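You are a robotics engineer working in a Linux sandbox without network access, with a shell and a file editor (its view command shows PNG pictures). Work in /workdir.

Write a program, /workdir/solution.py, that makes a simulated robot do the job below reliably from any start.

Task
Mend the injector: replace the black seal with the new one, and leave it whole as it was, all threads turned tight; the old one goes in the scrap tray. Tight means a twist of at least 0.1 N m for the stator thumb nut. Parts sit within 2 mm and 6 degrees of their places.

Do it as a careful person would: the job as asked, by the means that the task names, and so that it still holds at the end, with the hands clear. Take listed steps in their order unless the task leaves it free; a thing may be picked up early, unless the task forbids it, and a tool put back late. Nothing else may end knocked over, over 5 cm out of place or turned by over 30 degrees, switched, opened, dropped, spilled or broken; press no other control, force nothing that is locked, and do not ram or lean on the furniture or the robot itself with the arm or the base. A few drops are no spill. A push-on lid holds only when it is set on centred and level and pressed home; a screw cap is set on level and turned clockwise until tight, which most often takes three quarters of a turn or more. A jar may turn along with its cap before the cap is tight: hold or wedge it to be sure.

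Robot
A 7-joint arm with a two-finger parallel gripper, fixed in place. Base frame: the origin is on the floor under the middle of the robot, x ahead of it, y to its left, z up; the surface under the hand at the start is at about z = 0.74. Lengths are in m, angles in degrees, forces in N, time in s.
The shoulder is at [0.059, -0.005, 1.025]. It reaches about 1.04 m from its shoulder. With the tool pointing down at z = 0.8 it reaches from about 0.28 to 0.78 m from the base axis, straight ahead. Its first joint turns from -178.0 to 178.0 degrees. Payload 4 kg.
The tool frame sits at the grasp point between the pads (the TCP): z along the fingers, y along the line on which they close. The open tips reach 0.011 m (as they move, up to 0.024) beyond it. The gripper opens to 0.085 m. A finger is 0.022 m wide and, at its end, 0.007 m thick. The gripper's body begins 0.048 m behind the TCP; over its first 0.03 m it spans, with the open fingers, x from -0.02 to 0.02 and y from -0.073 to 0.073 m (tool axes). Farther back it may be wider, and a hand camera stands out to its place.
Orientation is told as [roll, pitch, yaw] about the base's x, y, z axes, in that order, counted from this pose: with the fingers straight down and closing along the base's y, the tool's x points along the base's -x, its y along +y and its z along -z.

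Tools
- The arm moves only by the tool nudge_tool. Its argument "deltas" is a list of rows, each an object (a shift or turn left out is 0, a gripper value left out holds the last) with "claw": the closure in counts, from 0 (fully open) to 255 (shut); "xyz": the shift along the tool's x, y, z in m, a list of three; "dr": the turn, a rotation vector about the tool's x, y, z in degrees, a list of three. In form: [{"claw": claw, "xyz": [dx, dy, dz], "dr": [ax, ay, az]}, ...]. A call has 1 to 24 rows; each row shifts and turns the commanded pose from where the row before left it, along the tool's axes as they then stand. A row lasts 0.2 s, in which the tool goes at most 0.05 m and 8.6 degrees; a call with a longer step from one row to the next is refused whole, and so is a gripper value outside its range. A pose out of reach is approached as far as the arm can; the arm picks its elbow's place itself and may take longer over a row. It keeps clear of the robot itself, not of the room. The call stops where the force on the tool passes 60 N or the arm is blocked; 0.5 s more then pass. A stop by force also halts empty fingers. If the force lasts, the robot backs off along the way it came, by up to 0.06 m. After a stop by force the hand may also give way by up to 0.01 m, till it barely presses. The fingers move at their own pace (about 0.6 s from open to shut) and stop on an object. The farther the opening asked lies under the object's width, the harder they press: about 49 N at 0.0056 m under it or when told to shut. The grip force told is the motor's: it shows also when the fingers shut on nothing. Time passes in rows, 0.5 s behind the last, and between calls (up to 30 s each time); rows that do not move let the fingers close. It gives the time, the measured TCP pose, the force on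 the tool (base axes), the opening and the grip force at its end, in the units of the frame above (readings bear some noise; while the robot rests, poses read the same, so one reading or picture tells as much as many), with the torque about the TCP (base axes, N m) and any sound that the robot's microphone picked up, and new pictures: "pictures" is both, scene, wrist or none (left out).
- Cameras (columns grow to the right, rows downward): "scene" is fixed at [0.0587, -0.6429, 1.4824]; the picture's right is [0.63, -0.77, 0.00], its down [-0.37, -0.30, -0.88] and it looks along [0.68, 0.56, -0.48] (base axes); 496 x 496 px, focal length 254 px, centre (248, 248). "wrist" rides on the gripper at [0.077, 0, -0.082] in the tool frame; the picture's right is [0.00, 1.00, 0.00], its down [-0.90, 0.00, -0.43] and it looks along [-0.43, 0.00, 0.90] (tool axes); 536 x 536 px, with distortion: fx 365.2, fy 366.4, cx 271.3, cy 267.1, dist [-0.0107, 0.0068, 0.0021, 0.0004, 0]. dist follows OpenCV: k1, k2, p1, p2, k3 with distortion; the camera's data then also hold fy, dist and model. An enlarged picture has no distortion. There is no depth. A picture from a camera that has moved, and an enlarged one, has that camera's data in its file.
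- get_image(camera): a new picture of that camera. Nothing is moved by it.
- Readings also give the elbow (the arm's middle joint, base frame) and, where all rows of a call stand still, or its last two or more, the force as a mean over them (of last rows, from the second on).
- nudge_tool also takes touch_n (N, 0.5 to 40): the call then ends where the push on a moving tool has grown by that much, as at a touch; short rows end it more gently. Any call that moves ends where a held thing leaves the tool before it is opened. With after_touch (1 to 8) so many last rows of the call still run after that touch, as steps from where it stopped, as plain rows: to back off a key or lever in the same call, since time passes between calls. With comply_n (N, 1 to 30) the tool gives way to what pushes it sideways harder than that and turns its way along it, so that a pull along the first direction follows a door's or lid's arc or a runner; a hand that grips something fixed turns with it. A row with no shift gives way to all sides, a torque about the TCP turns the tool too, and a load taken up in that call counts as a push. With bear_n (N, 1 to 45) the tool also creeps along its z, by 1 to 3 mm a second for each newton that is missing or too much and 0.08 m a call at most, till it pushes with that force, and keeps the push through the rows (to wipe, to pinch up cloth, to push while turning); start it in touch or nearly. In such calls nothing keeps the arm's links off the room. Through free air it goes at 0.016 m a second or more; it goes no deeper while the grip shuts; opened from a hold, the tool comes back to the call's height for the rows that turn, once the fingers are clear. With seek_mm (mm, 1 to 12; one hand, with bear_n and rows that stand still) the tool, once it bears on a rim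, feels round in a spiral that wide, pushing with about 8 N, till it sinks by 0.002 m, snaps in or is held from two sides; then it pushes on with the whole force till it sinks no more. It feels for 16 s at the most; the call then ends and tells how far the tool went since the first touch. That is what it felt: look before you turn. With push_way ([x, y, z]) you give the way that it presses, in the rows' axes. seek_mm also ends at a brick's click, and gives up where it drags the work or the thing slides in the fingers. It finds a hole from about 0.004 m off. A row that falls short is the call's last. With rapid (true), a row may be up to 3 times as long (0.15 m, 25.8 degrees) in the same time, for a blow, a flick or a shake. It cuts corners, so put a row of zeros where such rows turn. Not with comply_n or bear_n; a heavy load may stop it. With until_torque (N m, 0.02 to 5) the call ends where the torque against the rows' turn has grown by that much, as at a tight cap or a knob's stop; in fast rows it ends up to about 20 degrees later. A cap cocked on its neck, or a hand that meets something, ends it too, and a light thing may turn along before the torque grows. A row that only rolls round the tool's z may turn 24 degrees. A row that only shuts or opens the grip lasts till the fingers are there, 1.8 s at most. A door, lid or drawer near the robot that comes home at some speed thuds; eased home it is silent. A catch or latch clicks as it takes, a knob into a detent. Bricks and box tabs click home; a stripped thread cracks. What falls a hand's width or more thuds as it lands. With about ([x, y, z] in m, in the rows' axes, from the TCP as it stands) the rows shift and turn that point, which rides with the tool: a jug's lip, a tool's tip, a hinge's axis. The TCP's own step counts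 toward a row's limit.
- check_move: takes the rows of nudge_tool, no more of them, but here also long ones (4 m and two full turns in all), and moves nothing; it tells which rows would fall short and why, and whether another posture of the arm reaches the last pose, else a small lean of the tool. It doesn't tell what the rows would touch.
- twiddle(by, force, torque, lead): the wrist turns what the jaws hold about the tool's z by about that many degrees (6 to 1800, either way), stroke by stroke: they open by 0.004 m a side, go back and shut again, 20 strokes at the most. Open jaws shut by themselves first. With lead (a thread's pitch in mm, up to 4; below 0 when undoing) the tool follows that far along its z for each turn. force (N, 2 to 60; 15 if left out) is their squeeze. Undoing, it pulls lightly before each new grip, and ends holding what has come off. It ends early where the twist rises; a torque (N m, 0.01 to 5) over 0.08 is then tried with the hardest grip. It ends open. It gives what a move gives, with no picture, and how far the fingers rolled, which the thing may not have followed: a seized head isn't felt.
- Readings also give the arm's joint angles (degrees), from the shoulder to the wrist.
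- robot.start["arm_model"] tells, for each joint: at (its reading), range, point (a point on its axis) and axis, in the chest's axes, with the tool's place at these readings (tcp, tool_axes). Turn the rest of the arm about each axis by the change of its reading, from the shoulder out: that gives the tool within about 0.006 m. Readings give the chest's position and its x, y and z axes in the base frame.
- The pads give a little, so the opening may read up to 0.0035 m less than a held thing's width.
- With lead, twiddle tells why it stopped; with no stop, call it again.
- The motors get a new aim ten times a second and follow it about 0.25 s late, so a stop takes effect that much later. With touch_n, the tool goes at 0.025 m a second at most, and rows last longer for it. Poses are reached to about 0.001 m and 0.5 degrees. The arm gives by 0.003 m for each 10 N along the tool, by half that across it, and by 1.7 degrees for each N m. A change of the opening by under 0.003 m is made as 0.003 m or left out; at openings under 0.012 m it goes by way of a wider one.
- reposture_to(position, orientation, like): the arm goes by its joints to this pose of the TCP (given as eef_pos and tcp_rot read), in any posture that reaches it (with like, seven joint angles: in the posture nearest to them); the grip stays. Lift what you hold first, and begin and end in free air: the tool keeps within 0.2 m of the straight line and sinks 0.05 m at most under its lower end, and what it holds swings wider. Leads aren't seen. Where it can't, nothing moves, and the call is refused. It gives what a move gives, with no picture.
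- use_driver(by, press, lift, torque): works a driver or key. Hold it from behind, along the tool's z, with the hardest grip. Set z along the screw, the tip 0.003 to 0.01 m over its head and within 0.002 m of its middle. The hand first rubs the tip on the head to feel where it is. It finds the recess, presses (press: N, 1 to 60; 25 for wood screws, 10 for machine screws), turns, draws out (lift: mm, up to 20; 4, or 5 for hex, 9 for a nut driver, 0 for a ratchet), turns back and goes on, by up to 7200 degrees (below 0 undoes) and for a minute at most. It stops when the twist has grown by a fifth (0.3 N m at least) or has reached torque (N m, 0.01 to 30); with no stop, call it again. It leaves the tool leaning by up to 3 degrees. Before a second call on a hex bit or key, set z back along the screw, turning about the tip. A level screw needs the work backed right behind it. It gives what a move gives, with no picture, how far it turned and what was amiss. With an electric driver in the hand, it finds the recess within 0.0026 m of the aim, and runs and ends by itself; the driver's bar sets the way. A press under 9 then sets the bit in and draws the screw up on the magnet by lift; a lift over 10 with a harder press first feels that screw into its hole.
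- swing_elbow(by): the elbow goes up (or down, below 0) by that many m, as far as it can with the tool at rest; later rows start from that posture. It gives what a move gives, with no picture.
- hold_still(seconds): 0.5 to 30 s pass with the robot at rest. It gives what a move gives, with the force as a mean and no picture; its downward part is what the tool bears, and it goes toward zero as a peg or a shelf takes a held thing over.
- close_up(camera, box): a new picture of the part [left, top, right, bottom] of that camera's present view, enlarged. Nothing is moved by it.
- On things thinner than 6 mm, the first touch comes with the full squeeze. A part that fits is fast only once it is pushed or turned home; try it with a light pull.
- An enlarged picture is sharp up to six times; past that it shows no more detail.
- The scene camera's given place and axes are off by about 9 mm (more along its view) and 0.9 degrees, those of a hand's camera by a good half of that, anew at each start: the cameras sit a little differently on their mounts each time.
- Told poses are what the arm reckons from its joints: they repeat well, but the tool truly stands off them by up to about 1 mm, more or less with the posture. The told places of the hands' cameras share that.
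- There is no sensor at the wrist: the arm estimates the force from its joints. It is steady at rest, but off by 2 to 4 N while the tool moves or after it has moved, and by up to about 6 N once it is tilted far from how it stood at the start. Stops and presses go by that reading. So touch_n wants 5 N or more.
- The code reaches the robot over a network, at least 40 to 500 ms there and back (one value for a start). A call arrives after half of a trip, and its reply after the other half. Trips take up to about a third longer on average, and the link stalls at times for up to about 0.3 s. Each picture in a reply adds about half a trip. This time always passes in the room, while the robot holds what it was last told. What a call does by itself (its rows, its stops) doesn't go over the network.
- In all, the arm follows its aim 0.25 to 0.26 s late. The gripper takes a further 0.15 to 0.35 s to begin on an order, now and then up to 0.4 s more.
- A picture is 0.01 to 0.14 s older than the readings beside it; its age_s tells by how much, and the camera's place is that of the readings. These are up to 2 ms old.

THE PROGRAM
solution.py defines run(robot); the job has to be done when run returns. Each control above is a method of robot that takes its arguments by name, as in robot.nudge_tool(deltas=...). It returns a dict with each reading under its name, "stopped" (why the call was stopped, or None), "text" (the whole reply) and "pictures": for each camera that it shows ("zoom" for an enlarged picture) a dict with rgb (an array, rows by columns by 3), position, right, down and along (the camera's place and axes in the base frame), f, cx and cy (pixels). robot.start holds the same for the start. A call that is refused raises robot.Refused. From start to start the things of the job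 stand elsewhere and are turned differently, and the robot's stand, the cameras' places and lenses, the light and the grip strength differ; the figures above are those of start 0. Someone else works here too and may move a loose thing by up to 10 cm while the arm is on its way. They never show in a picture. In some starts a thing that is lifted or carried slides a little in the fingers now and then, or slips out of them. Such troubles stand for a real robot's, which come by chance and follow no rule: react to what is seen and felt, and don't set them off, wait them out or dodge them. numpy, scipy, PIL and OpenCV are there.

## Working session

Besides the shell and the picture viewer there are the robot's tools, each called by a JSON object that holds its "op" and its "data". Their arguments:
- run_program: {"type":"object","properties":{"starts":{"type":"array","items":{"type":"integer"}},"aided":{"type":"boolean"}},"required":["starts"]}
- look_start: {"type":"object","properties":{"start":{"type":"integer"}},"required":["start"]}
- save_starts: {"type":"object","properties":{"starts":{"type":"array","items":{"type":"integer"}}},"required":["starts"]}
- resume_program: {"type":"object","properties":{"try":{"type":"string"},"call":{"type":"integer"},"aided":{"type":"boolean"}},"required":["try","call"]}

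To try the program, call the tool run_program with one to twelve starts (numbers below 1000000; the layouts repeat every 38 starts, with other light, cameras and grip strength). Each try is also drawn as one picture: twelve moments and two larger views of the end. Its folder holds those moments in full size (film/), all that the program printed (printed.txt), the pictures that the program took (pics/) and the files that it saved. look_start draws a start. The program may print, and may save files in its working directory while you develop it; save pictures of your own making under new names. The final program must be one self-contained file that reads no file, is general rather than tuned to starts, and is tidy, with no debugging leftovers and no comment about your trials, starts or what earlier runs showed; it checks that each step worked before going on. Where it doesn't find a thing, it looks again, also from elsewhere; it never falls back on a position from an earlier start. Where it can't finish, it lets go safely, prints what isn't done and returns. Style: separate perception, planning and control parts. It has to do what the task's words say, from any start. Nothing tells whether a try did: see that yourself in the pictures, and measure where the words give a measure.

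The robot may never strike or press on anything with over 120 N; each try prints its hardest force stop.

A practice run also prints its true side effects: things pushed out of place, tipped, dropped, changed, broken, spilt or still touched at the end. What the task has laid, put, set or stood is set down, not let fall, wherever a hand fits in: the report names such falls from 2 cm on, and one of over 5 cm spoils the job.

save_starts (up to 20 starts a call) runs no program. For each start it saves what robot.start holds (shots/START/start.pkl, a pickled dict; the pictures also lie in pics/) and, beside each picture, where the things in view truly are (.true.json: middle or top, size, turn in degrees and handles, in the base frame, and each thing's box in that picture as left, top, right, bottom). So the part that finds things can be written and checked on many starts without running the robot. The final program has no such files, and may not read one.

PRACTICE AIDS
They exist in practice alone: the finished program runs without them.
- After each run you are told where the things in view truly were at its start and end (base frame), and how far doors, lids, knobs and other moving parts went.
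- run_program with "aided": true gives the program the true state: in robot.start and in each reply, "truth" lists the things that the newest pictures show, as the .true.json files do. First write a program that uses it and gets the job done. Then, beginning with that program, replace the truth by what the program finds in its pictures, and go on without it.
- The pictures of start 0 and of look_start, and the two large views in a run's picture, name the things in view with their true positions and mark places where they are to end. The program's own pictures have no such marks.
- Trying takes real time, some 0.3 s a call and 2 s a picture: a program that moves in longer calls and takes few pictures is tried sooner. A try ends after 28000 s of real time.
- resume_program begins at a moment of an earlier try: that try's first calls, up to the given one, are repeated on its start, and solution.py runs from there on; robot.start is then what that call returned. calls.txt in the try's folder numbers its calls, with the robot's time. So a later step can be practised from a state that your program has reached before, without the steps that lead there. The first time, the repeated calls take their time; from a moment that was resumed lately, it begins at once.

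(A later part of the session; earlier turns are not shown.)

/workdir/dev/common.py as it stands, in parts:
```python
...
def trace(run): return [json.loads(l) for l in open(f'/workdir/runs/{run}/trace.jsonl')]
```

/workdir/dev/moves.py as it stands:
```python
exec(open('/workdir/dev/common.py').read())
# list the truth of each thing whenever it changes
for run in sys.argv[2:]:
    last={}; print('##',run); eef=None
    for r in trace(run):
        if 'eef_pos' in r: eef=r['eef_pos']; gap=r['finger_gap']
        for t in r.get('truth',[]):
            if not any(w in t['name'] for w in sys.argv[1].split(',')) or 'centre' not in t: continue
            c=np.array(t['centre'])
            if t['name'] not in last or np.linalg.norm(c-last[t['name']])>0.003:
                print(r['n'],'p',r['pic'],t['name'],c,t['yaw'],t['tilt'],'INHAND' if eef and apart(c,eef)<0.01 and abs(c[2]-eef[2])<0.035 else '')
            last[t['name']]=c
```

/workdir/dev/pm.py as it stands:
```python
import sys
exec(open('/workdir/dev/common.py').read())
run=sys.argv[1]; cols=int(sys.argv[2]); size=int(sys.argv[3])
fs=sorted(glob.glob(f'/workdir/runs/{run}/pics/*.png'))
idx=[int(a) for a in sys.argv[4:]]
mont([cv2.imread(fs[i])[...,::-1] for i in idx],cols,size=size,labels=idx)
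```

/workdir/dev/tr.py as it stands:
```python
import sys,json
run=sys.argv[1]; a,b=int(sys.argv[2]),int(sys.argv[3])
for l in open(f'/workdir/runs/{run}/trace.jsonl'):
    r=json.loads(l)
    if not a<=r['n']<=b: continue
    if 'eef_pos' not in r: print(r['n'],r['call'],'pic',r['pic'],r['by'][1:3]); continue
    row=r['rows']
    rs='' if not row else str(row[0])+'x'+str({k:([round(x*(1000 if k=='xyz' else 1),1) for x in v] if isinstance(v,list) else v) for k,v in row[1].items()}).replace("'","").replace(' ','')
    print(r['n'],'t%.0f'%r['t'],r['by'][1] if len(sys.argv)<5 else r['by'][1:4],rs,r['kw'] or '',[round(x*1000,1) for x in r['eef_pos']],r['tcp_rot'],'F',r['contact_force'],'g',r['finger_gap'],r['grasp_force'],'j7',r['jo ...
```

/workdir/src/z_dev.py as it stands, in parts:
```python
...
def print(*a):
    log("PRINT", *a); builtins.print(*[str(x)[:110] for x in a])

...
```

```bash
cd /workdir && cut -c1-200 runs/013_start48/log.txt | grep -v height_change | sed 's/ r[0-9]* / /'
```

```text
c0 p1 t0 === step 0 find the valve, the tray and the new seal
c3 p2 t11    find_slab  scrap tray [456. 582. 740.]
c5 p3 t15    find_slab  valve's plate [584. 386. 740.]
c7 p4 t19       calibrate call ok 0.47 [1.   1.   1.   1.   0.95 0.83 0.99 1.  ] d [-0.9  -4.95 -1.83] yaw 2.3 tilt 0.5
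c9 p5 t26       calibrate call ok 0.84 [1.   1.   1.   1.   0.8  0.89 1.   0.82] d [ 1.72 -2.08  0.62] yaw -0.2 tilt 0.4
c11 p6 t30       calibrate call ok 0.85 [1.   1.   1.   1.   0.91 0.83 1.   1.  ] d [-2.31  1.82 -0.01] yaw 0.1 tilt 0.7
c13 p7 t34       calibrate call ok 0.83 [1.   1.   1.   1.   0.66 0.88 1.   1.  ] d [ 1.17  2.2  -0.02] yaw -0.1 tilt 0.5
c13 p7 t34    calibrate  [581.81 381.07 802.37] -27.85 [ 1.05 -1.66 -2.23] 0.15
c13 p7 t34 === step 1 take off the thumb nut
c15 p8 t38       locate_stand see_valve ok 0.87 [1.   1.   1.   1.   0.96 0.79 1.   1.  ] d [-0.01  0.14  0.  ] yaw 0.1 tilt 0.0
c15 p8 t38    see_valve  [581.85 381.2  802.37] -27.7
c46 p9 t156       see_held call ok 0.65 [0.96 0.39 1.  ] d [-0.65 -0.04 -0.64] yaw -0.0 tilt 0.3
c46 p9 t156    see_held thumb nut True held [-0.53 -0.04 29.47] lean 0.2
c46 p9 t156    unscrew thumb nut  held [-0.53 -0.04 29.47] lean 0.2 undone 2400.0
c48 p10 t161    ground_is True
c51 p11 t168       see_held call ok 0.5 [0.99 0.31 1.  ] d [-0.35  0.09 -0.22] yaw -0.0 tilt 0.2
c51 p11 t168    see_held thumb nut True held [-0.18  0.05 29.7 ] lean 0.1
c56 p11 t176    set_down thumb nut  [471.37 277.55 740.  ]
c56 p11 t176 === step 2 take off the thumb nut
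c59 p12 t180       locate_stand see_valve ok 0.84 [1.   1.   1.   1.   0.92 0.92 0.92 0.93] d [-0.02 -0.1   0.  ] yaw 0.0 tilt 0.0
c59 p12 t180    see_valve  [581.78 381.15 802.37] -27.67
c97 p13 t307       see_held call ok 0.64 [1.   0.43 0.95] d [-0.4  -0.03 -0.52] yaw -0.0 tilt 0.1
c97 p13 t307    see_held thumb nut True held [-0.11 -0.03 29.75] lean 0.1
c97 p13 t307    unscrew thumb nut  held [-0.11 -0.03 29.75] lean 0.1 undone 2400.0
c99 p14 t311    ground_is True
c102 p15 t318       see_held call ok 0.52 [1.  0.3 1. ] d [ 0.02  0.2  -0.42] yaw 0.0 tilt 0.2
c102 p15 t318    see_held thumb nut True held [-0.12  0.17 30.18] lean 0.1
c107 p15 t327    set_down thumb nut  [431.93 425.3  740.  ]
c107 p15 t327 === step 3 take off the stator head
c110 p16 t332       locate_stand see_valve ok 0.83 [1.   1.   1.   1.   1.   0.96 0.7  0.86] d [0.31 0.08 0.  ] yaw -0.1 tilt 0.0
c110 p16 t332    see_valve  [582.09 381.08 802.37] -27.79
c119 p17 t346       see_held call ok 0.73 [1.   1.   1.   1.   0.51 0.6  0.4  0.48 0.89] d [ 0.24 -0.08  0.31] yaw 0.0 tilt 1.0
c119 p17 t346    see_held stator head True held [ 0.55  0.24 21.82] lean 1.0
c119 p17 t346    lift_off stator head  held [ 0.55  0.24 21.82] lean 1.0
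c121 p18 t350    ground_is True
c124 p19 t357       see_held call ok 0.72 [1.   0.46 0.29 0.29 0.74 0.89 0.86 0.48 0.67] d [-0.03 -0.3  -0.34] yaw -1.0 tilt 0.6
c124 p19 t357    see_held stator head True held [ 0.26  0.22 22.17] lean 0.4
c129 p19 t367    set_down stator head  [631.53 225.08 743.  ]
c129 p19 t367 === step 4 take off the stator ring
c132 p20 t371       locate_stand see_valve ok 0.87 [1.   0.91 0.28 1.  ] d [ 0.14 -0.36  0.  ] yaw -0.2 tilt 0.0
c132 p20 t371    see_valve  [582.04 380.69 802.37] -28.02
c142 p21 t387       see_held call ok 0.68 [0.92 0.88 0.86 0.53 0.91] d [ 0.06 -0.18 -0.84] yaw -0.5 tilt 0.2
c142 p21 t387    see_held stator ring True held [ 0.06  0.06 23.27] lean 0.3
c142 p21 t387    lift_off stator ring  held [ 0.06  0.06 23.27] lean 0.3
c144 p22 t391    ground_is True
c147 p23 t398       see_held call ok 0.73 [0.86 0.88 0.86 0.55 1.  ] d [ 0.17 -0.18 -0.02] yaw -0.3 tilt 0.1
c147 p23 t398    see_held stator ring True held [-0.12  0.23 23.3 ] lean 0.3
c152 p23 t407    set_down stator ring  [360.23 326.22 740.  ]
c152 p23 t407 === step 5 lay the black seal in the scrap tray
c155 p24 t412       locate_stand see_valve ok 0.84 [0.79 0.71 0.74 0.27 0.97 0.89 0.82] d [-0.17  0.29  0.  ] yaw 0.3 tilt 0.0
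c155 p24 t412    see_valve  [581.87 381.05 802.37] -27.75
c165 p25 t426       see_held call ok 0.82 [0.89 0.89 0.79 1.  ] d [ 0.1  -0.3   0.29] yaw 0.0 tilt 0.4
c165 p25 t426    see_held black seal True held [ 0.15 -0.1  20.94] lean 0.6
c165 p25 t426    lift_off black seal  held [ 0.15 -0.1  20.94] lean 0.6
c167 p26 t430    ground_is True
c170 p27 t437       see_held call ok 0.72 [0.71 0.89 0.77 1.  ] d [-0.29  0.21 -0.09] yaw 0.2 tilt 0.2
c170 p27 t437    see_held black seal True held [-0.06  0.19 21.04] lean 0.5
c175 p27 t445    set_down black seal  [455.7  581.77 744.  ]
c178 p28 t449    lies_in_tray black seal True
c178 p28 t449 === step 6 put on the new seal
c181 p29 t453       see_loose find ok 0.88 [1.   1.   0.99 1.  ] d [-1.1   1.44  1.94] yaw -52.9 tilt 0.0
c181 p29 t453    find new seal  [306.35 709.26 756.94]
c184 p30 t463       see_loose pick_up ok 0.9 [1.   1.   0.99 1.  ] d [-0.28  0.63 -0.94] yaw 0.4 tilt 0.0
c192 p31 t476       see_held call ok 0.72 [1.   0.78 0.72 0.97] d [-0.1  -0.29 -0.73] yaw 0.0 tilt 0.1
c192 p31 t476    see_held new seal True held [-0.7  -0.15 20.86] lean 5.5
c192 p31 t476    pick_up new seal  held [-0.7  -0.15 20.86] lean 5.5
c194 p32 t480       locate_stand see_valve ok 0.65 [0.9  0.76 0.62 0.8  0.64 0.67 1.   1.  ] d [-0.08 -0.41  0.  ] yaw 0.0 tilt 0.0
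c194 p32 t480    see_valve  [581.61 380.7  802.37] -27.75
c197 p33 t486       see_held call ok 0.77 [1.   1.   0.72 0.76] d [-0.06  0.14  0.24] yaw 0.0 tilt 0.1
c197 p33 t486    see_held new seal True held [-0.55 -0.19 20.63] lean 5.4
c200 p33 t490    insert new seal True held [-0.55 -0.19 20.63] lean 5.4 miss [ 0.03 -0.37  0.34]
c203 p33 t495    press_home new seal 
c206 p34 t503       sits call ok 0.86 [1. 1. 1.] d [-0.36 -0.44  0.31] yaw 0.1 tilt 0.2
c206 p34 t503    sits new seal True
c206 p34 t503 === step 7 put on the stator ring
c208 p35 t507       see_loose find ok 0.93 [1.   0.85 0.96 1.   0.  ] d [ 0.17  0.08 -0.28] yaw 1.0 tilt 0.0
c208 p35 t507    find stator ring  [360.42 326.25 739.72]
c211 p36 t513       see_loose pick_up NONE 0.0142 [0. 0. 0. 0. 0.] d [2.13 5.65 0.01] yaw -5.8 tilt 0.0
c211 p36 t513    pick_up ['stator ring'] RAISED Trouble('the stator ring is not where it was')
c211 p36 t513 PRINT Trouble: the stator ring is not where it was
c213 p36 t520    recover 
c213 p36 t520 === step 7 put on the stator ring
c215 p37 t521       see_loose find NONE 0.0149 [0.   0.   0.   0.01 0.  ] d [23.24 25.84 -0.  ] yaw 54.0 tilt 0.0
c219 p39 t527       see_at find ok 0.71 [1.   0.92 1.   1.   0.92] d [3.66 6.84 0.02] yaw 3.5 tilt 0.0
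c221 p40 t533       see_loose find ok 0.94 [1.   0.78 1.   0.86 0.  ] d [-0.37 -0.06 -0.04] yaw -0.4 tilt 0.0
c221 p40 t533    find stator ring  [446.55 374.17 739.98]
c224 p41 t539       see_loose pick_up ok 0.92 [0.95 0.87 1.   0.18 0.55] d [-0.19 -0.27 -0.  ] yaw -0.1 tilt 0.0
c230 p41 t550    pick_up ['stator ring'] RAISED Slipped('a part slipped from the fingers')
c230 p41 t550 PRINT Trouble: a part slipped from the fingers
c233 p41 t556    recover 
c233 p41 t556 === step 7 put on the stator ring
c235 p42 t558       see_loose find ok 0.94 [1.   0.83 1.   1.   0.  ] d [ 7.62 -0.27  0.14] yaw 0.4 tilt 0.0
c235 p42 t558    find stator ring  [453.49 371.54 740.14]
c238 p43 t564       see_loose pick_up ok 0.93 [0.95 0.92 0.29 1.   0.63] d [ 0.04  0.04 -0.39] yaw 0.6 tilt 0.0
c247 p44 t577       see_held call ok 0.74 [0.95 0.83 0.86 0.57 1.  ] d [ 0.28 -1.48 -0.3 ] yaw -1.0 tilt 0.2
c247 p44 t577    see_held stator ring True held [-1.62  0.28 23.44] lean 0.1
c247 p44 t577    pick_up stator ring  held [-1.62  0.28 23.44] lean 0.1
c249 p45 t580       locate_stand see_valve ok 0.83 [1.   0.64 0.99 0.36 0.36 0.34 1.  ] d [0.32 0.01 0.  ] yaw 1.3 tilt 0.0
c249 p45 t580    see_valve  [581.9  380.56 802.37] -26.45
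c252 p46 t584       see_held call ok 0.8 [0.93 0.88 0.68 0.5  0.98] d [-0.14  0.14  0.24] yaw -0.1 tilt 0.2
c252 p46 t584    see_held stator ring True held [-1.48  0.14 23.21] lean 0.0
c260 p46 t596    insert stator ring True held [-1.48  0.14 23.21] lean 0.0 miss [ 0.19  0.03 -0.67]
c263 p46 t600    press_home stator ring 
c266 p47 t603       sits call ok 0.88 [0.98 0.93] d [0.1  0.31 0.03] yaw -6.0 tilt 0.4
c266 p47 t603    sits stator ring True
c266 p47 t603 === step 8 put on the stator head
c268 p48 t606       see_loose find ok 0.89 [1.   1.   1.   1.   1.   0.95 1.   1.   0.  ] d [-0.03  0.71 -0.01] yaw 0.9 tilt 0.0
c268 p48 t606    find stator head  [632.   225.62 742.99]
c271 p49 t613       see_loose pick_up ok 0.81 [0.5  0.46 1.   0.96 0.57 0.95 0.43 1.   0.96] d [-0.11 -0.39 -0.5 ] yaw 0.6 tilt 0.0
c278 p50 t625       see_held call ok 0.74 [0.32 0.25 0.82 0.5  0.72 0.89 0.6  0.94 1.  ] d [ 0.1  -0.14  0.22] yaw 0.3 tilt 0.4
c278 p50 t625    see_held stator head True held [ 0.27  0.1  21.99] lean 0.4
c278 p50 t625    pick_up stator head  held [ 0.27  0.1  21.99] lean 0.4
c280 p51 t627       locate_stand see_valve ok 0.78 [0.96 0.98 0.25 0.68] d [0.18 0.34 0.  ] yaw -1.5 tilt 0.0
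c280 p51 t627    see_valve  [582.22 380.79 802.37] -28.0
c283 p52 t631       see_held call ok 0.71 [0.29 0.29 0.86 0.61 0.74 0.88 0.48 0.76 0.96] d [-0.03  0.19  0.04] yaw -0.0 tilt 0.1
c283 p52 t631    see_held stator head True held [ 0.46  0.06 21.95] lean 0.5
c291 p52 t642    insert stator head True held [ 0.46  0.06 21.95] lean 0.5 miss [-0.01  0.13 -0.22]
c294 p52 t647    press_home stator head 
c297 p53 t650       sits call ok 0.84 [1.   1.   1.   1.   0.89 0.97] d [0.52 0.59 0.27] yaw -1.0 tilt 0.8
c297 p53 t650    sits stator head True
c297 p53 t650 === step 9 screw on a thumb nut
c299 p54 t652       see_loose find ok 0.78 [1.   0.5  0.41] d [ 0.28  0.57 -0.3 ] yaw -0.0 tilt 0.0
c299 p54 t652    find thumb nut  [471.88 277.17 739.7 ]
c302 p55 t658       see_loose pick_up NONE 0.75 [1.   0.37 0.08] d [ 0.43 -0.51 -0.18] yaw -0.0 tilt 0.0
c302 p55 t658    pick_up ['thumb nut'] RAISED Trouble('the thumb nut is not where it was')
c302 p55 t658 PRINT Trouble: the thumb nut is not where it was
c304 p55 t664    recover 
c304 p55 t664 === step 9 screw on a thumb nut
c306 p56 t665       see_loose find ok 0.79 [1.   0.51 0.5 ] d [ 0.23 -0.51 -0.33] yaw -0.0 tilt 0.0
c306 p56 t665    find thumb nut  [471.34 277.05 739.37]
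c309 p57 t671       see_loose pick_up ok 0.75 [1.   0.25 0.82] d [-0.1   0.08  0.56] yaw -0.0 tilt 0.0
c316 p58 t682       see_held call ok 0.49 [0.89 0.37 1.  ] d [-0.24  0.39  1.25] yaw 0.0 tilt 0.4
c316 p58 t682    see_held thumb nut True held [ 0.24  0.11 28.22] lean 0.3
c316 p58 t682    pick_up thumb nut  held [ 0.24  0.11 28.22] lean 0.3
c318 p59 t688       locate_stand see_valve ok 0.81 [1.   1.   1.   1.   0.84 0.96 0.16 0.39] d [ 0.23 -0.2   0.  ] yaw -0.9 tilt 0.0
c318 p59 t688    see_valve  [582.33 380.5  802.37] -28.95
c321 p60 t692       see_held call ok 0.68 [1.   0.28 0.9 ] d [ 0.48 -0.66 -0.7 ] yaw 0.0 tilt 0.5
c321 p60 t692    see_held thumb nut True held [-0.58 -0.02 28.91] lean 0.3
c324 p60 t696    insert thumb nut True held [-0.58 -0.02 28.91] lean 0.3 miss [-0.73  0.03 -1.28]
c329 p60 t710    start_thread thumb nut True
c347 p60 t862    screw_home thumb nut True undone 314.0
c347 p60 t862 === step 10 screw on a thumb nut
c350 p61 t866       see_loose find ok 0.75 [1.   0.51 0.38] d [ 0.53  0.32 -0.9 ] yaw 0.0 tilt 0.0
c350 p61 t866    find thumb nut  [432.29 424.8  739.1 ]
c353 p62 t871       see_loose pick_up ok 0.74 [1.   0.21 0.83] d [-0.04  0.16  1.47] yaw 0.0 tilt 0.0
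c361 p63 t883       see_held call ok 0.46 [0.88 0.33 1.  ] d [-0.14  0.64  0.71] yaw 0.0 tilt 0.4
c361 p63 t883    see_held thumb nut True held [ 0.73  0.36 30.23] lean 0.6
c361 p63 t883    pick_up thumb nut  held [ 0.73  0.36 30.23] lean 0.6
c363 p64 t888       locate_stand see_valve ok 0.8 [1.   1.   1.   1.   0.84 0.91 0.21 0.32] d [-0.26  0.36  0.  ] yaw 0.0 tilt 0.0
c363 p64 t888    see_valve  [582.27 380.94 802.37] -28.93
c366 p65 t892       see_held call ok 0.66 [1.   0.25 0.78] d [ 0.79 -1.05 -0.96] yaw 0.0 tilt 0.6
c366 p65 t892    see_held thumb nut True held [-0.59  0.17 31.18] lean 0.3
c369 p65 t896    insert thumb nut True held [-0.59  0.17 31.18] lean 0.3 miss [-0.04  0.38 -1.45]
c374 p65 t910    start_thread thumb nut True
c391 p65 t1022    screw_home thumb nut True undone 282.0
c391 p65 t1022 === step 11 try the first thumb nut again
c394 p66 t1026       locate_stand see_valve ok 0.83 [1.   1.   1.   1.   0.92 0.63 0.29 0.15] d [ 0.11 -0.04  0.  ] yaw -0.0 tilt 0.0
c394 p66 t1026    see_valve  [581.92 381.15 802.37] -27.87
c401 p66 t1048    screw_home thumb nut True undone -22.0
c403 p66 t1051    recover 
c405 p66 t1056 PRINT The injector is mended.
```

View /workdir/runs/013_start48/film.png

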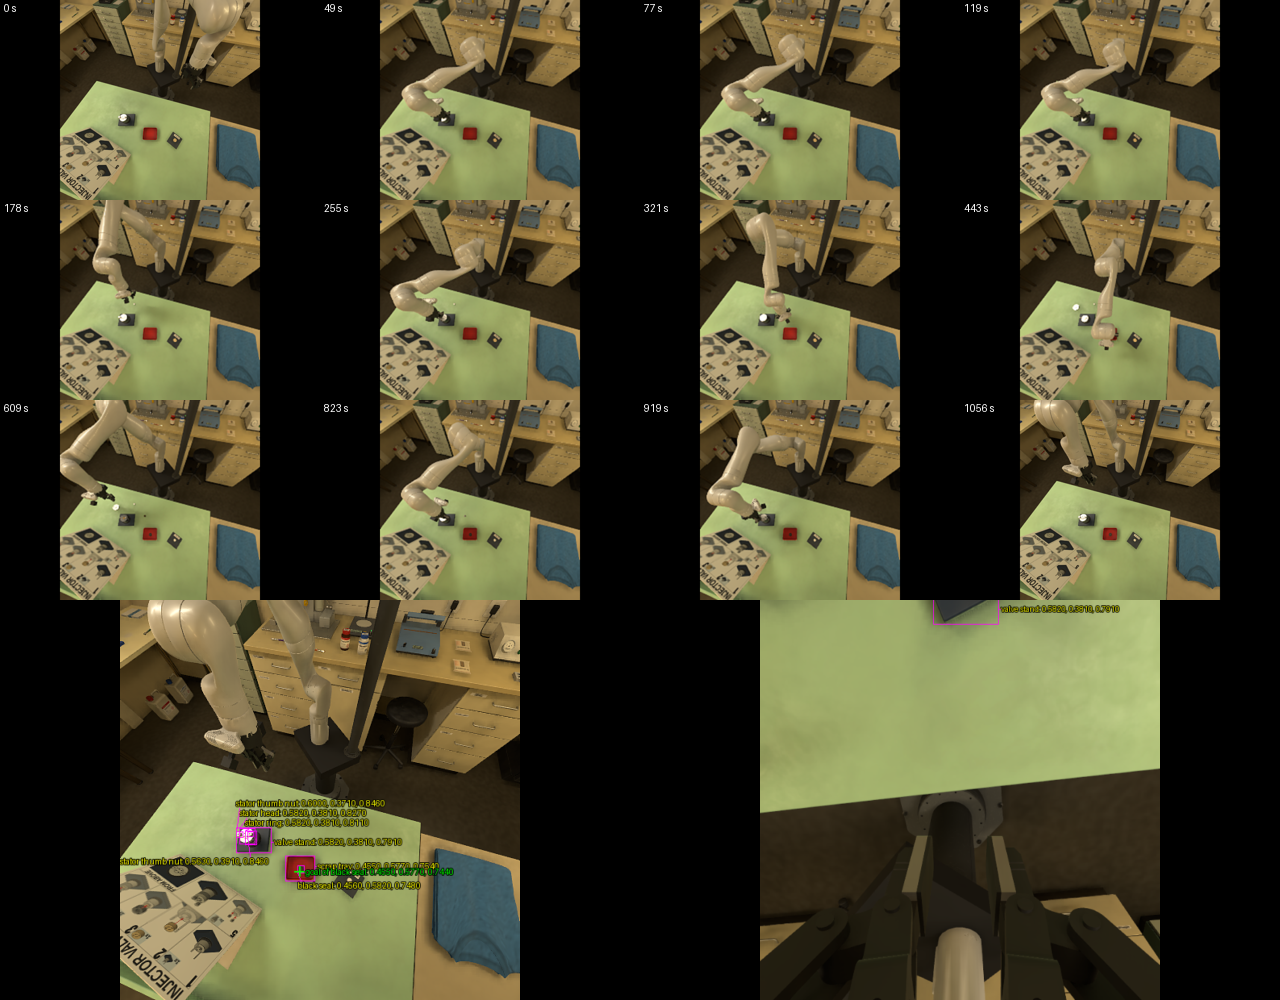

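```bash
cd /workdir && python3 dev/tr.py 013_start48 324 347 | cut -c1-240; grep -h twiddle runs/013*/trace.jsonl | python3 -c "
import sys,json
for l in sys.stdin:
    r=json.loads(l)
    if r['call']=='twiddle': print({k:v for k,v in r.items() if k in('n','t','fingers rolled','strokes','stopped','sound') or k not in ('kw','real','finger_gap','mean force','eef_pos','tcp_rot','contact_force','wrist_torque','grasp_force','joint angles','n','call','rows','pic','by')})
"; python3 - <<'E'
exec(open('/workdir/dev/common.py').read())
for run in ('013_start48','013_start60','013_start47'):
    print(run)
    for r in trace(run):
        if 'truth' in r and r['n']>290: print(r['n'],r['by'][2],[(t['centre'],t['yaw'],t['tilt']) for t in r['truth'] if 'nut' in t['name'] and t['centre'][2]>0.8])
E
```

```text
324 t696 move 3x{xyz:[-0.0,0.0,3.7],dr:[0.0,-0.0,-0.0]} {'touch_n': 6} [562.6, 390.4, 868.8] [-0.1, 0.1, 23.0] F [-2.8, -0.9, 0.5] g 0.0156 35.0 j7 150.9 stopped in row 3: the force on the tool changed by as much as was aske 
325 t697 start_thread 1x{xyz:[0.0,0.0,3.0]}  [562.7, 390.4, 868.8] [-0.1, 0.1, 23.0] F [-4.9, -1.7, 4.5] g 0.0156 35.0 j7 151.0  
326 t703 start_thread 24x{dr:[0.0,0.0,7.9],xyz:[-0.0,0.1,0.0]} {'until_torque': 0.3} [563.7, 390.9, 868.3] [0.0, -0.3, -165.5] F [-4.4, -0.1, 2.9] g 0.0156 34.9 j7 -20.0  
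327 t707 start_thread 18x{dr:[0.0,0.0,7.9],xyz:[-0.0,0.1,0.0]} {'until_torque': 0.3} [562.9, 390.3, 868.0] [0.3, 0.1, 53.1] F [-3.4, -0.4, 3.5] g 0.0156 34.6 j7 -148.1  
328 t708 height_change 1x{xyz:[0.0,0.0,-7.0]}  [562.9, 390.3, 868.0] [0.4, 0.1, 53.2] F [-1.5, 1.9, -9.4] g 0.0156 34.7 j7 -148.1  
329 t710 start_thread 2x{xyz:[0.0,0.0,4.0]}  [562.8, 390.5, 868.2] [0.2, 0.1, 52.9] F [-2.2, -1.0, -1.7] g 0.0245 0.1 j7 -148.4  
330 t711 move 1x{xyz:[-1.1,0.2,3.5],dr:[0.1,-0.3,-0.0]} {'touch_n': 9} [563.0, 390.4, 864.6] [0.2, 0.1, 52.9] F [-1.7, 0.1, 1.8] g 0.0245 0.0 j7 -148.3  
331 t712 move 1x{xyz:[-0.5,-0.4,-0.4],dr:[-0.0,0.0,-0.0]}  [564.3, 390.1, 865.0] [0.2, 0.1, 52.9] F [-1.8, -0.3, 0.4] g 0.0245 0.0 j7 -148.4  
332 t713 move 1x{xyz:[-0.1,0.4,-0.2],dr:[-0.0,-0.0,-0.0]}  [563.3, 391.2, 864.8] [0.2, 0.1, 52.9] F [-1.7, 0.8, -0.1] g 0.0245 0.0 j7 -148.4  
333 t714 move 1x{xyz:[0.0,-0.5,-0.3],dr:[0.0,0.0,-0.0]}  [564.6, 390.3, 865.1] [0.2, 0.1, 52.9] F [-1.5, 0.2, -0.3] g 0.0245 0.1 j7 -148.4  
334 t715 move 1x{xyz:[0.1,0.4,-0.1],dr:[-0.0,-0.0,-0.0]}  [563.2, 391.0, 866.2] [0.2, 0.1, 52.9] F [-1.9, -0.2, 0.4] g 0.0245 0.1 j7 -148.4  
335 t716 move 1x{xyz:[-0.1,-0.5,0.6],dr:[-0.0,0.0,-0.0]}  [564.3, 390.2, 865.0] [0.2, 0.1, 52.9] F [-2.3, 0.7, -0.5] g 0.0245 0.1 j7 -148.4  
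336 t718 move 1x{xyz:[-0.1,0.3,-0.2],dr:[0.0,0.0,-0.0]}  [564.3, 390.3, 865.2] [0.2, 0.1, 52.9] F [-2.5, 0.6, -0.4] g 0.0245 0.0 j7 -148.4  
337 t718 move 1x{xyz:[-0.1,0.3,-0.0],dr:[0.0,0.0,-0.0]}  [564.1, 391.7, 865.2] [0.2, 0.1, 52.9] F [-1.7, -0.4, -0.1] g 0.0245 0.0 j7 -148.5  
338 t725 regrip_nut 16x{claw:180}  [563.9, 390.7, 865.2] [0.2, 0.0, 8.1] F [-2.5, -2.3, 0.4] g 0.0156 34.6 j7 125.9  
339 t735 screw_home 13x{dr:[0.0,0.0,23.1]} {'until_torque': 0.3} [563.4, 391.5, 864.4] [0.1, -0.1, 67.8] F [-5.4, -1.1, 0.1] g 0.0156 34.7 j7 -125.4  
340 t742 regrip_nut 15x{claw:180}  [563.8, 391.0, 865.2] [-0.1, -0.2, 7.8] F [-2.5, -1.5, 0.5] g 0.0167 35.0 j7 127.7  
341 t749 screw_home 13x{dr:[0.0,0.0,23.1]} {'until_torque': 0.3} [563.5, 391.3, 864.6] [0.2, 0.0, 67.6] F [-5.7, -1.1, 0.7] g 0.0163 34.5 j7 -125.5  
342 t756 regrip_nut 15x{claw:180}  [564.3, 390.9, 865.6] [-0.1, -0.3, 7.7] F [-1.7, -0.8, 0.9] g 0.0167 35.1 j7 127.8  
343 t758 screw_home 13x{dr:[0.0,0.0,23.1]} {'until_torque': 0.3} [563.9, 389.8, 865.2] [-0.1, 0.1, -50.9] F [-1.9, -1.2, -0.1] g 0.0167 34.4 j7 86.9 stopped in row 3: the torque grew by the amount asked; the commanded p 
344 t760 screw_home 3x{claw:180}  [564.2, 389.4, 865.4] [-0.4, 0.3, -82.2] F [-0.9, -1.3, 0.6] g 0.0252 0.1 j7 66.1  
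345 t823 screw_home  {'by': 1080, 'torque': 0.2, 'lead': 0.9} [563.2, 390.9, 863.4] [0.2, -0.4, 38.1] F [-1.9, 0.8, -0.1] g 0.0252 0.1 j7 -164.1  
346 t860 screw_home  {'by': 1080, 'torque': 0.2, 'lead': 0.9} [562.9, 390.9, 862.2] [0.0, 0.5, -151.1] F [-1.4, -0.2, 0.7] g 0.0255 0.1 j7 -10.6 the twist at the wrist rose to the torque asked for 
347 t862 move 4x{xyz:[0.0,0.0,-3.7],dr:[0.0,0.0,-0.0]}  [562.7, 390.4, 876.9] [0.0, 0.5, -151.1] F [-2.1, 0.9, -0.9] g 0.0255 0.0 j7 -10.6  
{'stopped': 'the twist at the wrist rose to the torque asked for', 't': 809.9, 'fingers rolled': 2.0, 'strokes': 2, 'n': 373}
{'stopped': 'the twist at the wrist rose to the torque asked for', 't': 991.5, 'fingers rolled': 61.0, 'strokes': 2, 'n': 439}
{'stopped': 'the twist at the wrist rose to the torque asked for', 't': 1016.3, 'fingers rolled': 2.0, 'strokes': 2, 'n': 449}
{'stopped': None, 't': 823.0, 'fingers rolled': 960.0, 'strokes': 6, 'n': 345}
{'stopped': 'the twist at the wrist rose to the torque asked for', 't': 860.3, 'fingers rolled': 226.0, 'strokes': 4, 'n': 346}
{'stopped': 'the twist at the wrist rose to the torque asked for', 't': 1020.1, 'fingers rolled': 318.0, 'strokes': 4, 'n': 390}
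{'stopped': 'the twist at the wrist rose to the torque asked for', 't': 1046.5, 'fingers rolled': 22.0, 'strokes': 2, 'n': 400}
{'stopped': 'the twist at the wrist rose to the torque asked for', 't': 730.3, 'fingers rolled': 70.0, 'strokes': 3, 'n': 355}
{'stopped': 'the twist at the wrist rose to the torque asked for', 't': 883.4, 'fingers rolled': 70.0, 'strokes': 3, 'n': 402}
{'stopped': 'the twist at the wrist rose to the torque asked for', 't': 907.1, 'fingers rolled': 1.0, 'strokes': 2, 'n': 412}
{'stopped': None, 't': 732.9, 'fingers rolled': 930.0, 'strokes': 6, 'n': 347}
{'stopped': 'the twist at the wrist rose to the torque asked for', 't': 759.8, 'fingers rolled': 187.0, 'strokes': 3, 'n': 348}
013_start48
297 sits []
299 find []
302 pick_up []
306 find []
309 pick_up []
316 draw_up [([0.47, 0.277, 0.88], 104.0, 0)]
318 see_valve [([0.633, 0.403, 0.879], -87.0, 0)]
321 insert [([0.565, 0.391, 0.859], -87.0, 0)]
350 find [([0.563, 0.391, 0.846], -129.0, 0)]
353 pick_up [([0.563, 0.391, 0.846], -129.0, 0)]
361 draw_up [([0.563, 0.391, 0.846], -129.0, 0), ([0.432, 0.424, 0.88], 118.0, 0)]
363 see_valve [([0.563, 0.391, 0.846], -129.0, 0), ([0.634, 0.399, 0.879], -92.0, 0)]
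366 insert [([0.563, 0.391, 0.846], -129.0, 0), ([0.602, 0.371, 0.86], -92.0, 0)]
394 see_valve [([0.563, 0.391, 0.846], -129.0, 0), ([0.6, 0.371, 0.846], -131.0, 0)]
013_start60
302 sits []
304 find []
307 pick_up []
322 draw_up [([0.476, 0.301, 0.879], 103.0, 0)]
324 see_valve [([0.653, 0.404, 0.877], -90.0, 3)]
327 insert [([0.586, 0.398, 0.857], -90.0, 1)]
359 find [([0.585, 0.399, 0.846], -146.0, 0)]
362 pick_up [([0.585, 0.399, 0.846], -146.0, 0)]
369 draw_up [([0.585, 0.399, 0.846], -146.0, 0), ([0.437, 0.425, 0.88], 104.0, 0)]
371 see_valve [([0.585, 0.399, 0.846], -146.0, 0), ([0.654, 0.404, 0.879], -106.0, 4)]
374 insert [([0.585, 0.399, 0.846], -146.0, 0), ([0.619, 0.373, 0.86], -106.0, 0)]
406 see_valve [([0.585, 0.399, 0.846], -146.0, 0), ([0.617, 0.372, 0.846], -154.0, 0)]
013_start47
298 draw_up []
300 see_valve []
303 insert []
317 sits []
319 find []
322 pick_up []
335 draw_up [([0.668, 0.089, 0.879], -40.0, 0)]
337 see_valve []
340 insert [([0.648, 0.258, 0.86], 140.0, 0)]
377 find []
380 pick_up []
384 find []
387 overlook [([0.647, 0.26, 0.845], 55.0, 0)]
388 find [([0.647, 0.26, 0.845], 55.0, 0)]
390 find [([0.647, 0.26, 0.845], 55.0, 0)]
393 pick_up [([0.647, 0.26, 0.845], 55.0, 0)]
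406 draw_up [([0.647, 0.26, 0.845], 55.0, 0), ([0.51, 0.286, 0.88], 103.0, 0)]
408 see_valve [([0.647, 0.26, 0.845], 55.0, 0), ([0.704, 0.243, 0.88], -104.0, 0)]
411 insert [([0.647, 0.26, 0.845], 55.0, 0), ([0.653, 0.218, 0.86], -104.0, 0)]
443 see_valve [([0.647, 0.26, 0.845], 55.0, 0), ([0.652, 0.218, 0.846], -136.0, 0)]
```

```bash
cd /workdir && cut -c1-180 runs/013_start63/log.txt | sed 's/ r[0-9]* / /' | sed -n 8,62p; python3 dev/moves.py nut 013_start63 | head -20
```

```text
c13 p7 t33    calibrate  [663.33 353.55 802.28] 11.42 [-2.57 -0.54  1.72] 0.2
c13 p7 t33 === step 1 take off the thumb nut
c15 p8 t37       locate_stand see_valve ok 0.87 [1.   1.   1.   1.   0.89 0.85 1.   1.  ] d [-0.03  0.25  0.  ] yaw -0.0 tilt 0.0
c15 p8 t37    see_valve  [663.22 353.78 802.28] 11.41
c20 p8 t51    height_change 0.7
c21 p8 t52    height_change 0.0
c23 p8 t65    height_change 0.8
c24 p8 t65    height_change 0.0
c26 p8 t78    height_change 0.3
c27 p8 t79    height_change 0.0
c29 p8 t92    height_change 0.7
c30 p8 t92    height_change 0.0
c32 p8 t105    height_change 0.5
c33 p8 t106    height_change 0.0
c35 p8 t119    height_change 0.6
c36 p8 t120    height_change 0.0
c38 p8 t132    height_change 0.4
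c39 p8 t133    height_change 0.0
c41 p8 t146    height_change 3.9
c42 p8 t147    height_change -3.6
c45 p9 t149       see_held call ok 0.59 [1.   0.44 0.86] d [-0.15 -0.02 -0.71] yaw 0.0 tilt 0.1
c45 p9 t149    see_held thumb nut True held [ 0.81 -0.02 30.32] lean 0.4
c45 p9 t149    unscrew thumb nut  held [ 0.81 -0.02 30.32] lean 0.4 undone 2400.0
c47 p10 t153    ground_is True
c50 p11 t159       see_held call ok 0.52 [0.95 0.34 1.  ] d [-0.04 -0.16  0.14] yaw 0.0 tilt 0.2
c50 p11 t159    see_held thumb nut True held [ 0.85 -0.18 30.18] lean 0.2
c55 p11 t165    set_down thumb nut  [525.02 274.52 740.  ]
c55 p11 t165 === step 2 take off the thumb nut
c58 p12 t169       locate_stand see_valve ok 0.82 [1.   1.   1.   1.   0.84 0.92 0.81 1.  ] d [ 0.13 -0.31  0.  ] yaw -0.0 tilt 0.0
c58 p12 t169    see_valve  [663.36 353.48 802.28] 11.4
c72 p12 t192    height_change 1.3
c73 p12 t192    height_change 0.0
c75 p12 t206    height_change 0.9
c76 p12 t207    height_change 0.0
c78 p12 t221    height_change 0.5
c79 p12 t221    height_change 0.0
c81 p12 t235    height_change -0.1
c82 p12 t236    height_change 0.0
c84 p12 t250    height_change 1.4
c85 p12 t251    height_change 0.0
c87 p12 t265    height_change 0.1
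c88 p12 t266    height_change 0.0
c90 p12 t279    height_change 0.5
c91 p12 t281    height_change 0.0
c93 p12 t295    height_change 2.8
c94 p12 t296    height_change -3.6
c97 p13 t298       see_held call ok 0.62 [1.   0.35 0.9 ] d [-0.23 -0.02 -1.05] yaw 0.0 tilt 0.6
c97 p13 t298    see_held thumb nut True held [ 0.73 -0.03 30.46] lean 1.7
c97 p13 t298    unscrew thumb nut  held [ 0.73 -0.03 30.46] lean 1.7 undone 2400.0
c99 p14 t302    ground_is True
c102 p15 t308       see_held call NONE 0.31 [0.5  0.22 0.02] d [-5.37 -0.71  1.  ] yaw -0.0 tilt 3.7
c102 p15 t308    see_held thumb nut False held [ 0.73 -0.03 30.46] lean 1.7
c106 p15 t313    set_down ['thumb nut'] RAISED Trouble('the thumb nut found no footing')
c106 p15 t313 PRINT Trouble: the thumb nut found no footing
c108 p15 t320    recover 
## 013_start63
3 p 2 stator thumb nut [0.643 0.349 0.846] 12.0 0 
3 p 2 stator thumb nut [0.684 0.358 0.846] 12.0 0 
5 p 3 stator thumb nut [0.643 0.349 0.846] 12.0 0 
5 p 3 stator thumb nut [0.684 0.358 0.846] 12.0 0 
7 p 4 stator thumb nut [0.643 0.349 0.846] 12.0 0 
7 p 4 stator thumb nut [0.684 0.358 0.846] 12.0 0 
9 p 5 stator thumb nut [0.643 0.349 0.846] 12.0 0 
9 p 5 stator thumb nut [0.684 0.358 0.846] 12.0 0 
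11 p 6 stator thumb nut [0.643 0.349 0.846] 12.0 0 
11 p 6 stator thumb nut [0.684 0.358 0.846] 12.0 0 
13 p 7 stator thumb nut [0.643 0.349 0.846] 12.0 0 
13 p 7 stator thumb nut [0.684 0.358 0.846] 12.0 0 
15 p 8 stator thumb nut [0.643 0.349 0.846] 12.0 0 
15 p 8 stator thumb nut [0.684 0.358 0.846] 12.0 0 
45 p 9 stator thumb nut [0.642 0.35  0.879] -111.0 0 INHAND
45 p 9 stator thumb nut [0.684 0.358 0.846] 12.0 0 
47 p 10 stator thumb nut [0.51  0.216 0.88 ] 144.0 1 INHAND
47 p 10 stator thumb nut [0.684 0.358 0.846] 12.0 0 
50 p 11 stator thumb nut [0.524 0.274 0.781] 144.0 0 INHANDTraceback (most recent call last):
  File "/workdir/dev/moves.py", line 11, in <module>
    print(r['n'],'p',r['pic'],t['name'],c,t['yaw'],t['tilt'],'INHAND' if eef and apart(c,eef)<0.01 and abs(c[2]-eef[2])<0.035 else '')
    ~~~~~^^^^^^^^^^^^^^^^^^^^^^^^^^^^^^^^^^^^^^^^^^^^^^^^^^^^^^^^^^^^^^^^^^^^^^^^^^^^^^^^^^^^^^^^^^^^^^^^^^^^^^^^^^^^^^^^^^^^^^^^^^^^^
BrokenPipeError: [Errno 32] Broken pipe
```

```bash
cd /workdir && python3 dev/tr.py 013_start63 94 112 | cut -c1-230; python3 - <<'E'
exec(open('/workdir/dev/common.py').read())
for r in trace('013_start63'):
    if 'truth' in r and 94<r['n']<135: print(r['n'],r['pic'],r['by'][2],[(t['centre'],t['yaw'],t['tilt']) for t in r['truth'] if 'nut' in t['name']])
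E
cut -c1-180 runs/013_start63/log.txt | sed 's/ r[0-9]* / /' | sed -n 63,80p;  python3 dev/pm.py 013_start63 4 380 13 14 15 16 17 18 19 20
```

```text
94 t296 height_change 1x{xyz:[0.0,0.0,3.3]}  [683.6, 357.8, 870.5] [0.8, -1.6, 0.3] F [1.8, 0.2, -0.8] g 0.0159 36.6 j7 144.4  
95 t297 move 3x{xyz:[-0.1,0.0,-3.3],dr:[0.0,0.0,0.0]} {'touch_n': 15} [683.4, 357.9, 881.0] [0.9, -1.6, 0.2] F [-0.3, 0.3, -0.9] g 0.0159 36.3 j7 145.0  
96 t298 move 1x{xyz:[-0.3,0.1,-17.4],dr:[-0.4,-0.6,-0.0]}  [683.0, 357.5, 897.3] [0.9, -2.2, 0.2] F [1.3, 1.7, -1.0] g 0.0159 36.1 j7 145.1  
97 close_up pic 13 ['see_held', 'draw_up']
98 t302 move 15x{xyz:[0.6,-15.1,-0.4],dr:[0.4,-0.0,7.7]}  [641.6, 148.4, 899.3] [0.2, -0.1, -116.1] F [1.6, 2.3, -0.7] g 0.0159 36.8 j7 38.3  
99 get_image pic 14 ['map_bench', 'ground_is']
100 t304 move 3x{xyz:[19.8,0.7,0.0],dr:[-0.1,-0.6,-0.0]}  [667.6, 203.0, 898.5] [0.5, -1.8, -116.0] F [0.3, 0.1, 0.3] g 0.0159 37.1 j7 36.0  
101 t308 move 5x{xyz:[0.6,-0.1,19.8],dr:[0.0,0.0,-0.0]} {'touch_n': 12} [668.5, 202.5, 799.6] [0.5, -1.8, -116.0] F [-0.2, 0.5, 0.6] g 0.0157 36.7 j7 34.2  
102 close_up pic 15 ['see_held', 'set_down']
103 t309 move 1x{xyz:[-0.0,-0.0,0.0],dr:[0.0,0.0,0.0]}  [668.3, 202.6, 800.6] [0.6, -1.8, -116.0] F [-0.1, 0.6, 0.7] g 0.0157 36.8 j7 34.2  
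104 t311 move 2x{xyz:[0.3,-0.0,10.0],dr:[-0.0,0.0,-0.0]} {'touch_n': 12} [668.9, 202.8, 780.1] [0.5, -1.8, -116.0] F [0.5, -0.7, 1.2] g 0.0157 37.5 j7 33.9  
105 t312 move 6x{xyz:[0.1,-0.0,3.7],dr:[-0.0,0.0,-0.0]} {'touch_n': 6} [669.0, 202.7, 780.1] [0.5, -1.8, -116.0] F [0.5, -1.0, 0.6] g 0.0157 36.7 j7 34.0 stopped in row 3: the force on the tool changed by as much as was aske 
106 t313 move 6x{xyz:[0.1,-0.0,3.6],dr:[-0.0,0.0,-0.0]} {'touch_n': 12} [669.1, 202.3, 779.8] [0.6, -1.8, -116.0] F [0.9, 1.5, 0.5] g 0.0157 36.2 j7 34.0 stopped in row 4: the force on the tool changed by as much as was aske 
107 t315 recover  {'seconds': 1} [669.0, 202.5, 779.7] [0.5, -1.8, -116.0] F [0.9, 1.5, 0.3] g 0.0157 36.6 j7 34.0  
108 t320 move 12x{xyz:[-0.3,0.1,-10.0],dr:[0.0,-0.0,0.0]} {'touch_n': 15} [668.3, 202.6, 900.3] [0.6, -1.8, -116.0] F [-0.7, 0.7, -1.8] g 0.0157 37.0 j7 36.5  
109 t322 move 3x{xyz:[-21.2,-0.7,0.7],dr:[0.2,0.6,0.0]}  [637.0, 147.8, 899.6] [-0.1, 0.0, -115.9] F [0.1, 0.0, 0.2] g 0.0157 36.8 j7 39.1  
110 get_image pic 16 ['map_bench', 'ground_is']
111 t323 move 3x{xyz:[19.8,0.7,0.0],dr:[-0.1,-0.6,-0.0]}  [664.4, 201.7, 900.2] [0.2, -1.6, -116.1] F [0.2, -0.6, -0.7] g 0.0157 36.5 j7 36.5  
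112 t328 move 5x{xyz:[0.6,-0.1,19.8],dr:[0.0,0.0,0.0]} {'touch_n': 12} [663.1, 202.1, 800.4] [0.1, -1.6, -116.1] F [-0.3, 0.1, -0.1] g 0.0157 36.7 j7 34.8  
97 13 draw_up [([0.525, 0.274, 0.751], 144.0, 0), ([0.683, 0.358, 0.877], -108.0, 1)]
99 14 ground_is [([0.525, 0.274, 0.751], 144.0, 0), ([0.642, 0.149, 0.879], 135.0, 1)]
102 15 set_down [([0.525, 0.274, 0.751], 144.0, 0), ([0.669, 0.203, 0.772], 133.0, 24)]
110 16 ground_is [([0.525, 0.274, 0.751], 144.0, 0), ([0.637, 0.149, 0.872], 134.0, 27)]
113 17 set_down [([0.525, 0.274, 0.751], 144.0, 0), ([0.663, 0.202, 0.773], 134.0, 29)]
122 18 see_valve [([0.525, 0.274, 0.751], 144.0, 0), ([0.666, 0.21, 0.748], 154.0, 90)]
134 19 draw_up [([0.525, 0.274, 0.751], 144.0, 0), ([0.666, 0.21, 0.748], 154.0, 90)]
c108 p15 t320 === step 2 take off the thumb nut
c110 p16 t322    ground_is True
c113 p17 t328       see_held call NONE 0.31 [0.4  0.27 0.14] d [-4.74 -1.44  0.53] yaw 0.0 tilt 4.1
c113 p17 t328    see_held thumb nut False held [ 0.73 -0.03 30.46] lean 1.7
c119 p17 t336    set_down thumb nut  [663.93 203.51 740.  ]
c119 p17 t336 === step 3 take off the stator head
c122 p18 t339       locate_stand see_valve ok 0.78 [1.   1.   1.   1.   0.97 1.   0.22 0.2 ] d [0.12 0.77 0.  ] yaw -0.0 tilt 0.0
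c122 p18 t339    see_valve  [663.37 353.82 802.28] 11.37
c134 p19 t353       see_held call ok 0.85 [1.   1.   1.   1.   0.51 0.67 0.5  0.39 0.9 ] d [-0.24  0.64  0.28] yaw -0.1 tilt 0.9
c134 p19 t353    see_held stator head True held [ 0.37 -0.24 22.84] lean 0.8
c134 p19 t353    lift_off stator head  held [ 0.37 -0.24 22.84] lean 0.8
c136 p20 t356    ground_is True
c139 p21 t362       see_held call ok 0.84 [0.71 0.54 0.25 0.32 0.79 0.89 0.93 0.36 0.69] d [ 0.14 -0.18 -0.47] yaw -0.7 tilt 0.6
c139 p21 t362    see_held stator head True held [ 0.2  -0.1  23.32] lean 0.3
c144 p21 t369    set_down stator head  [407.95 318.91 743.  ]
c144 p21 t369 === step 4 take off the stator ring
c147 p22 t374       locate_stand see_valve ok 0.73 [1.   0.98 0.77 0.25] d [0.08 0.15 0.  ] yaw 1.3 tilt 0.0
c147 p22 t374    see_valve  [663.42 353.99 802.28] 12.68
```

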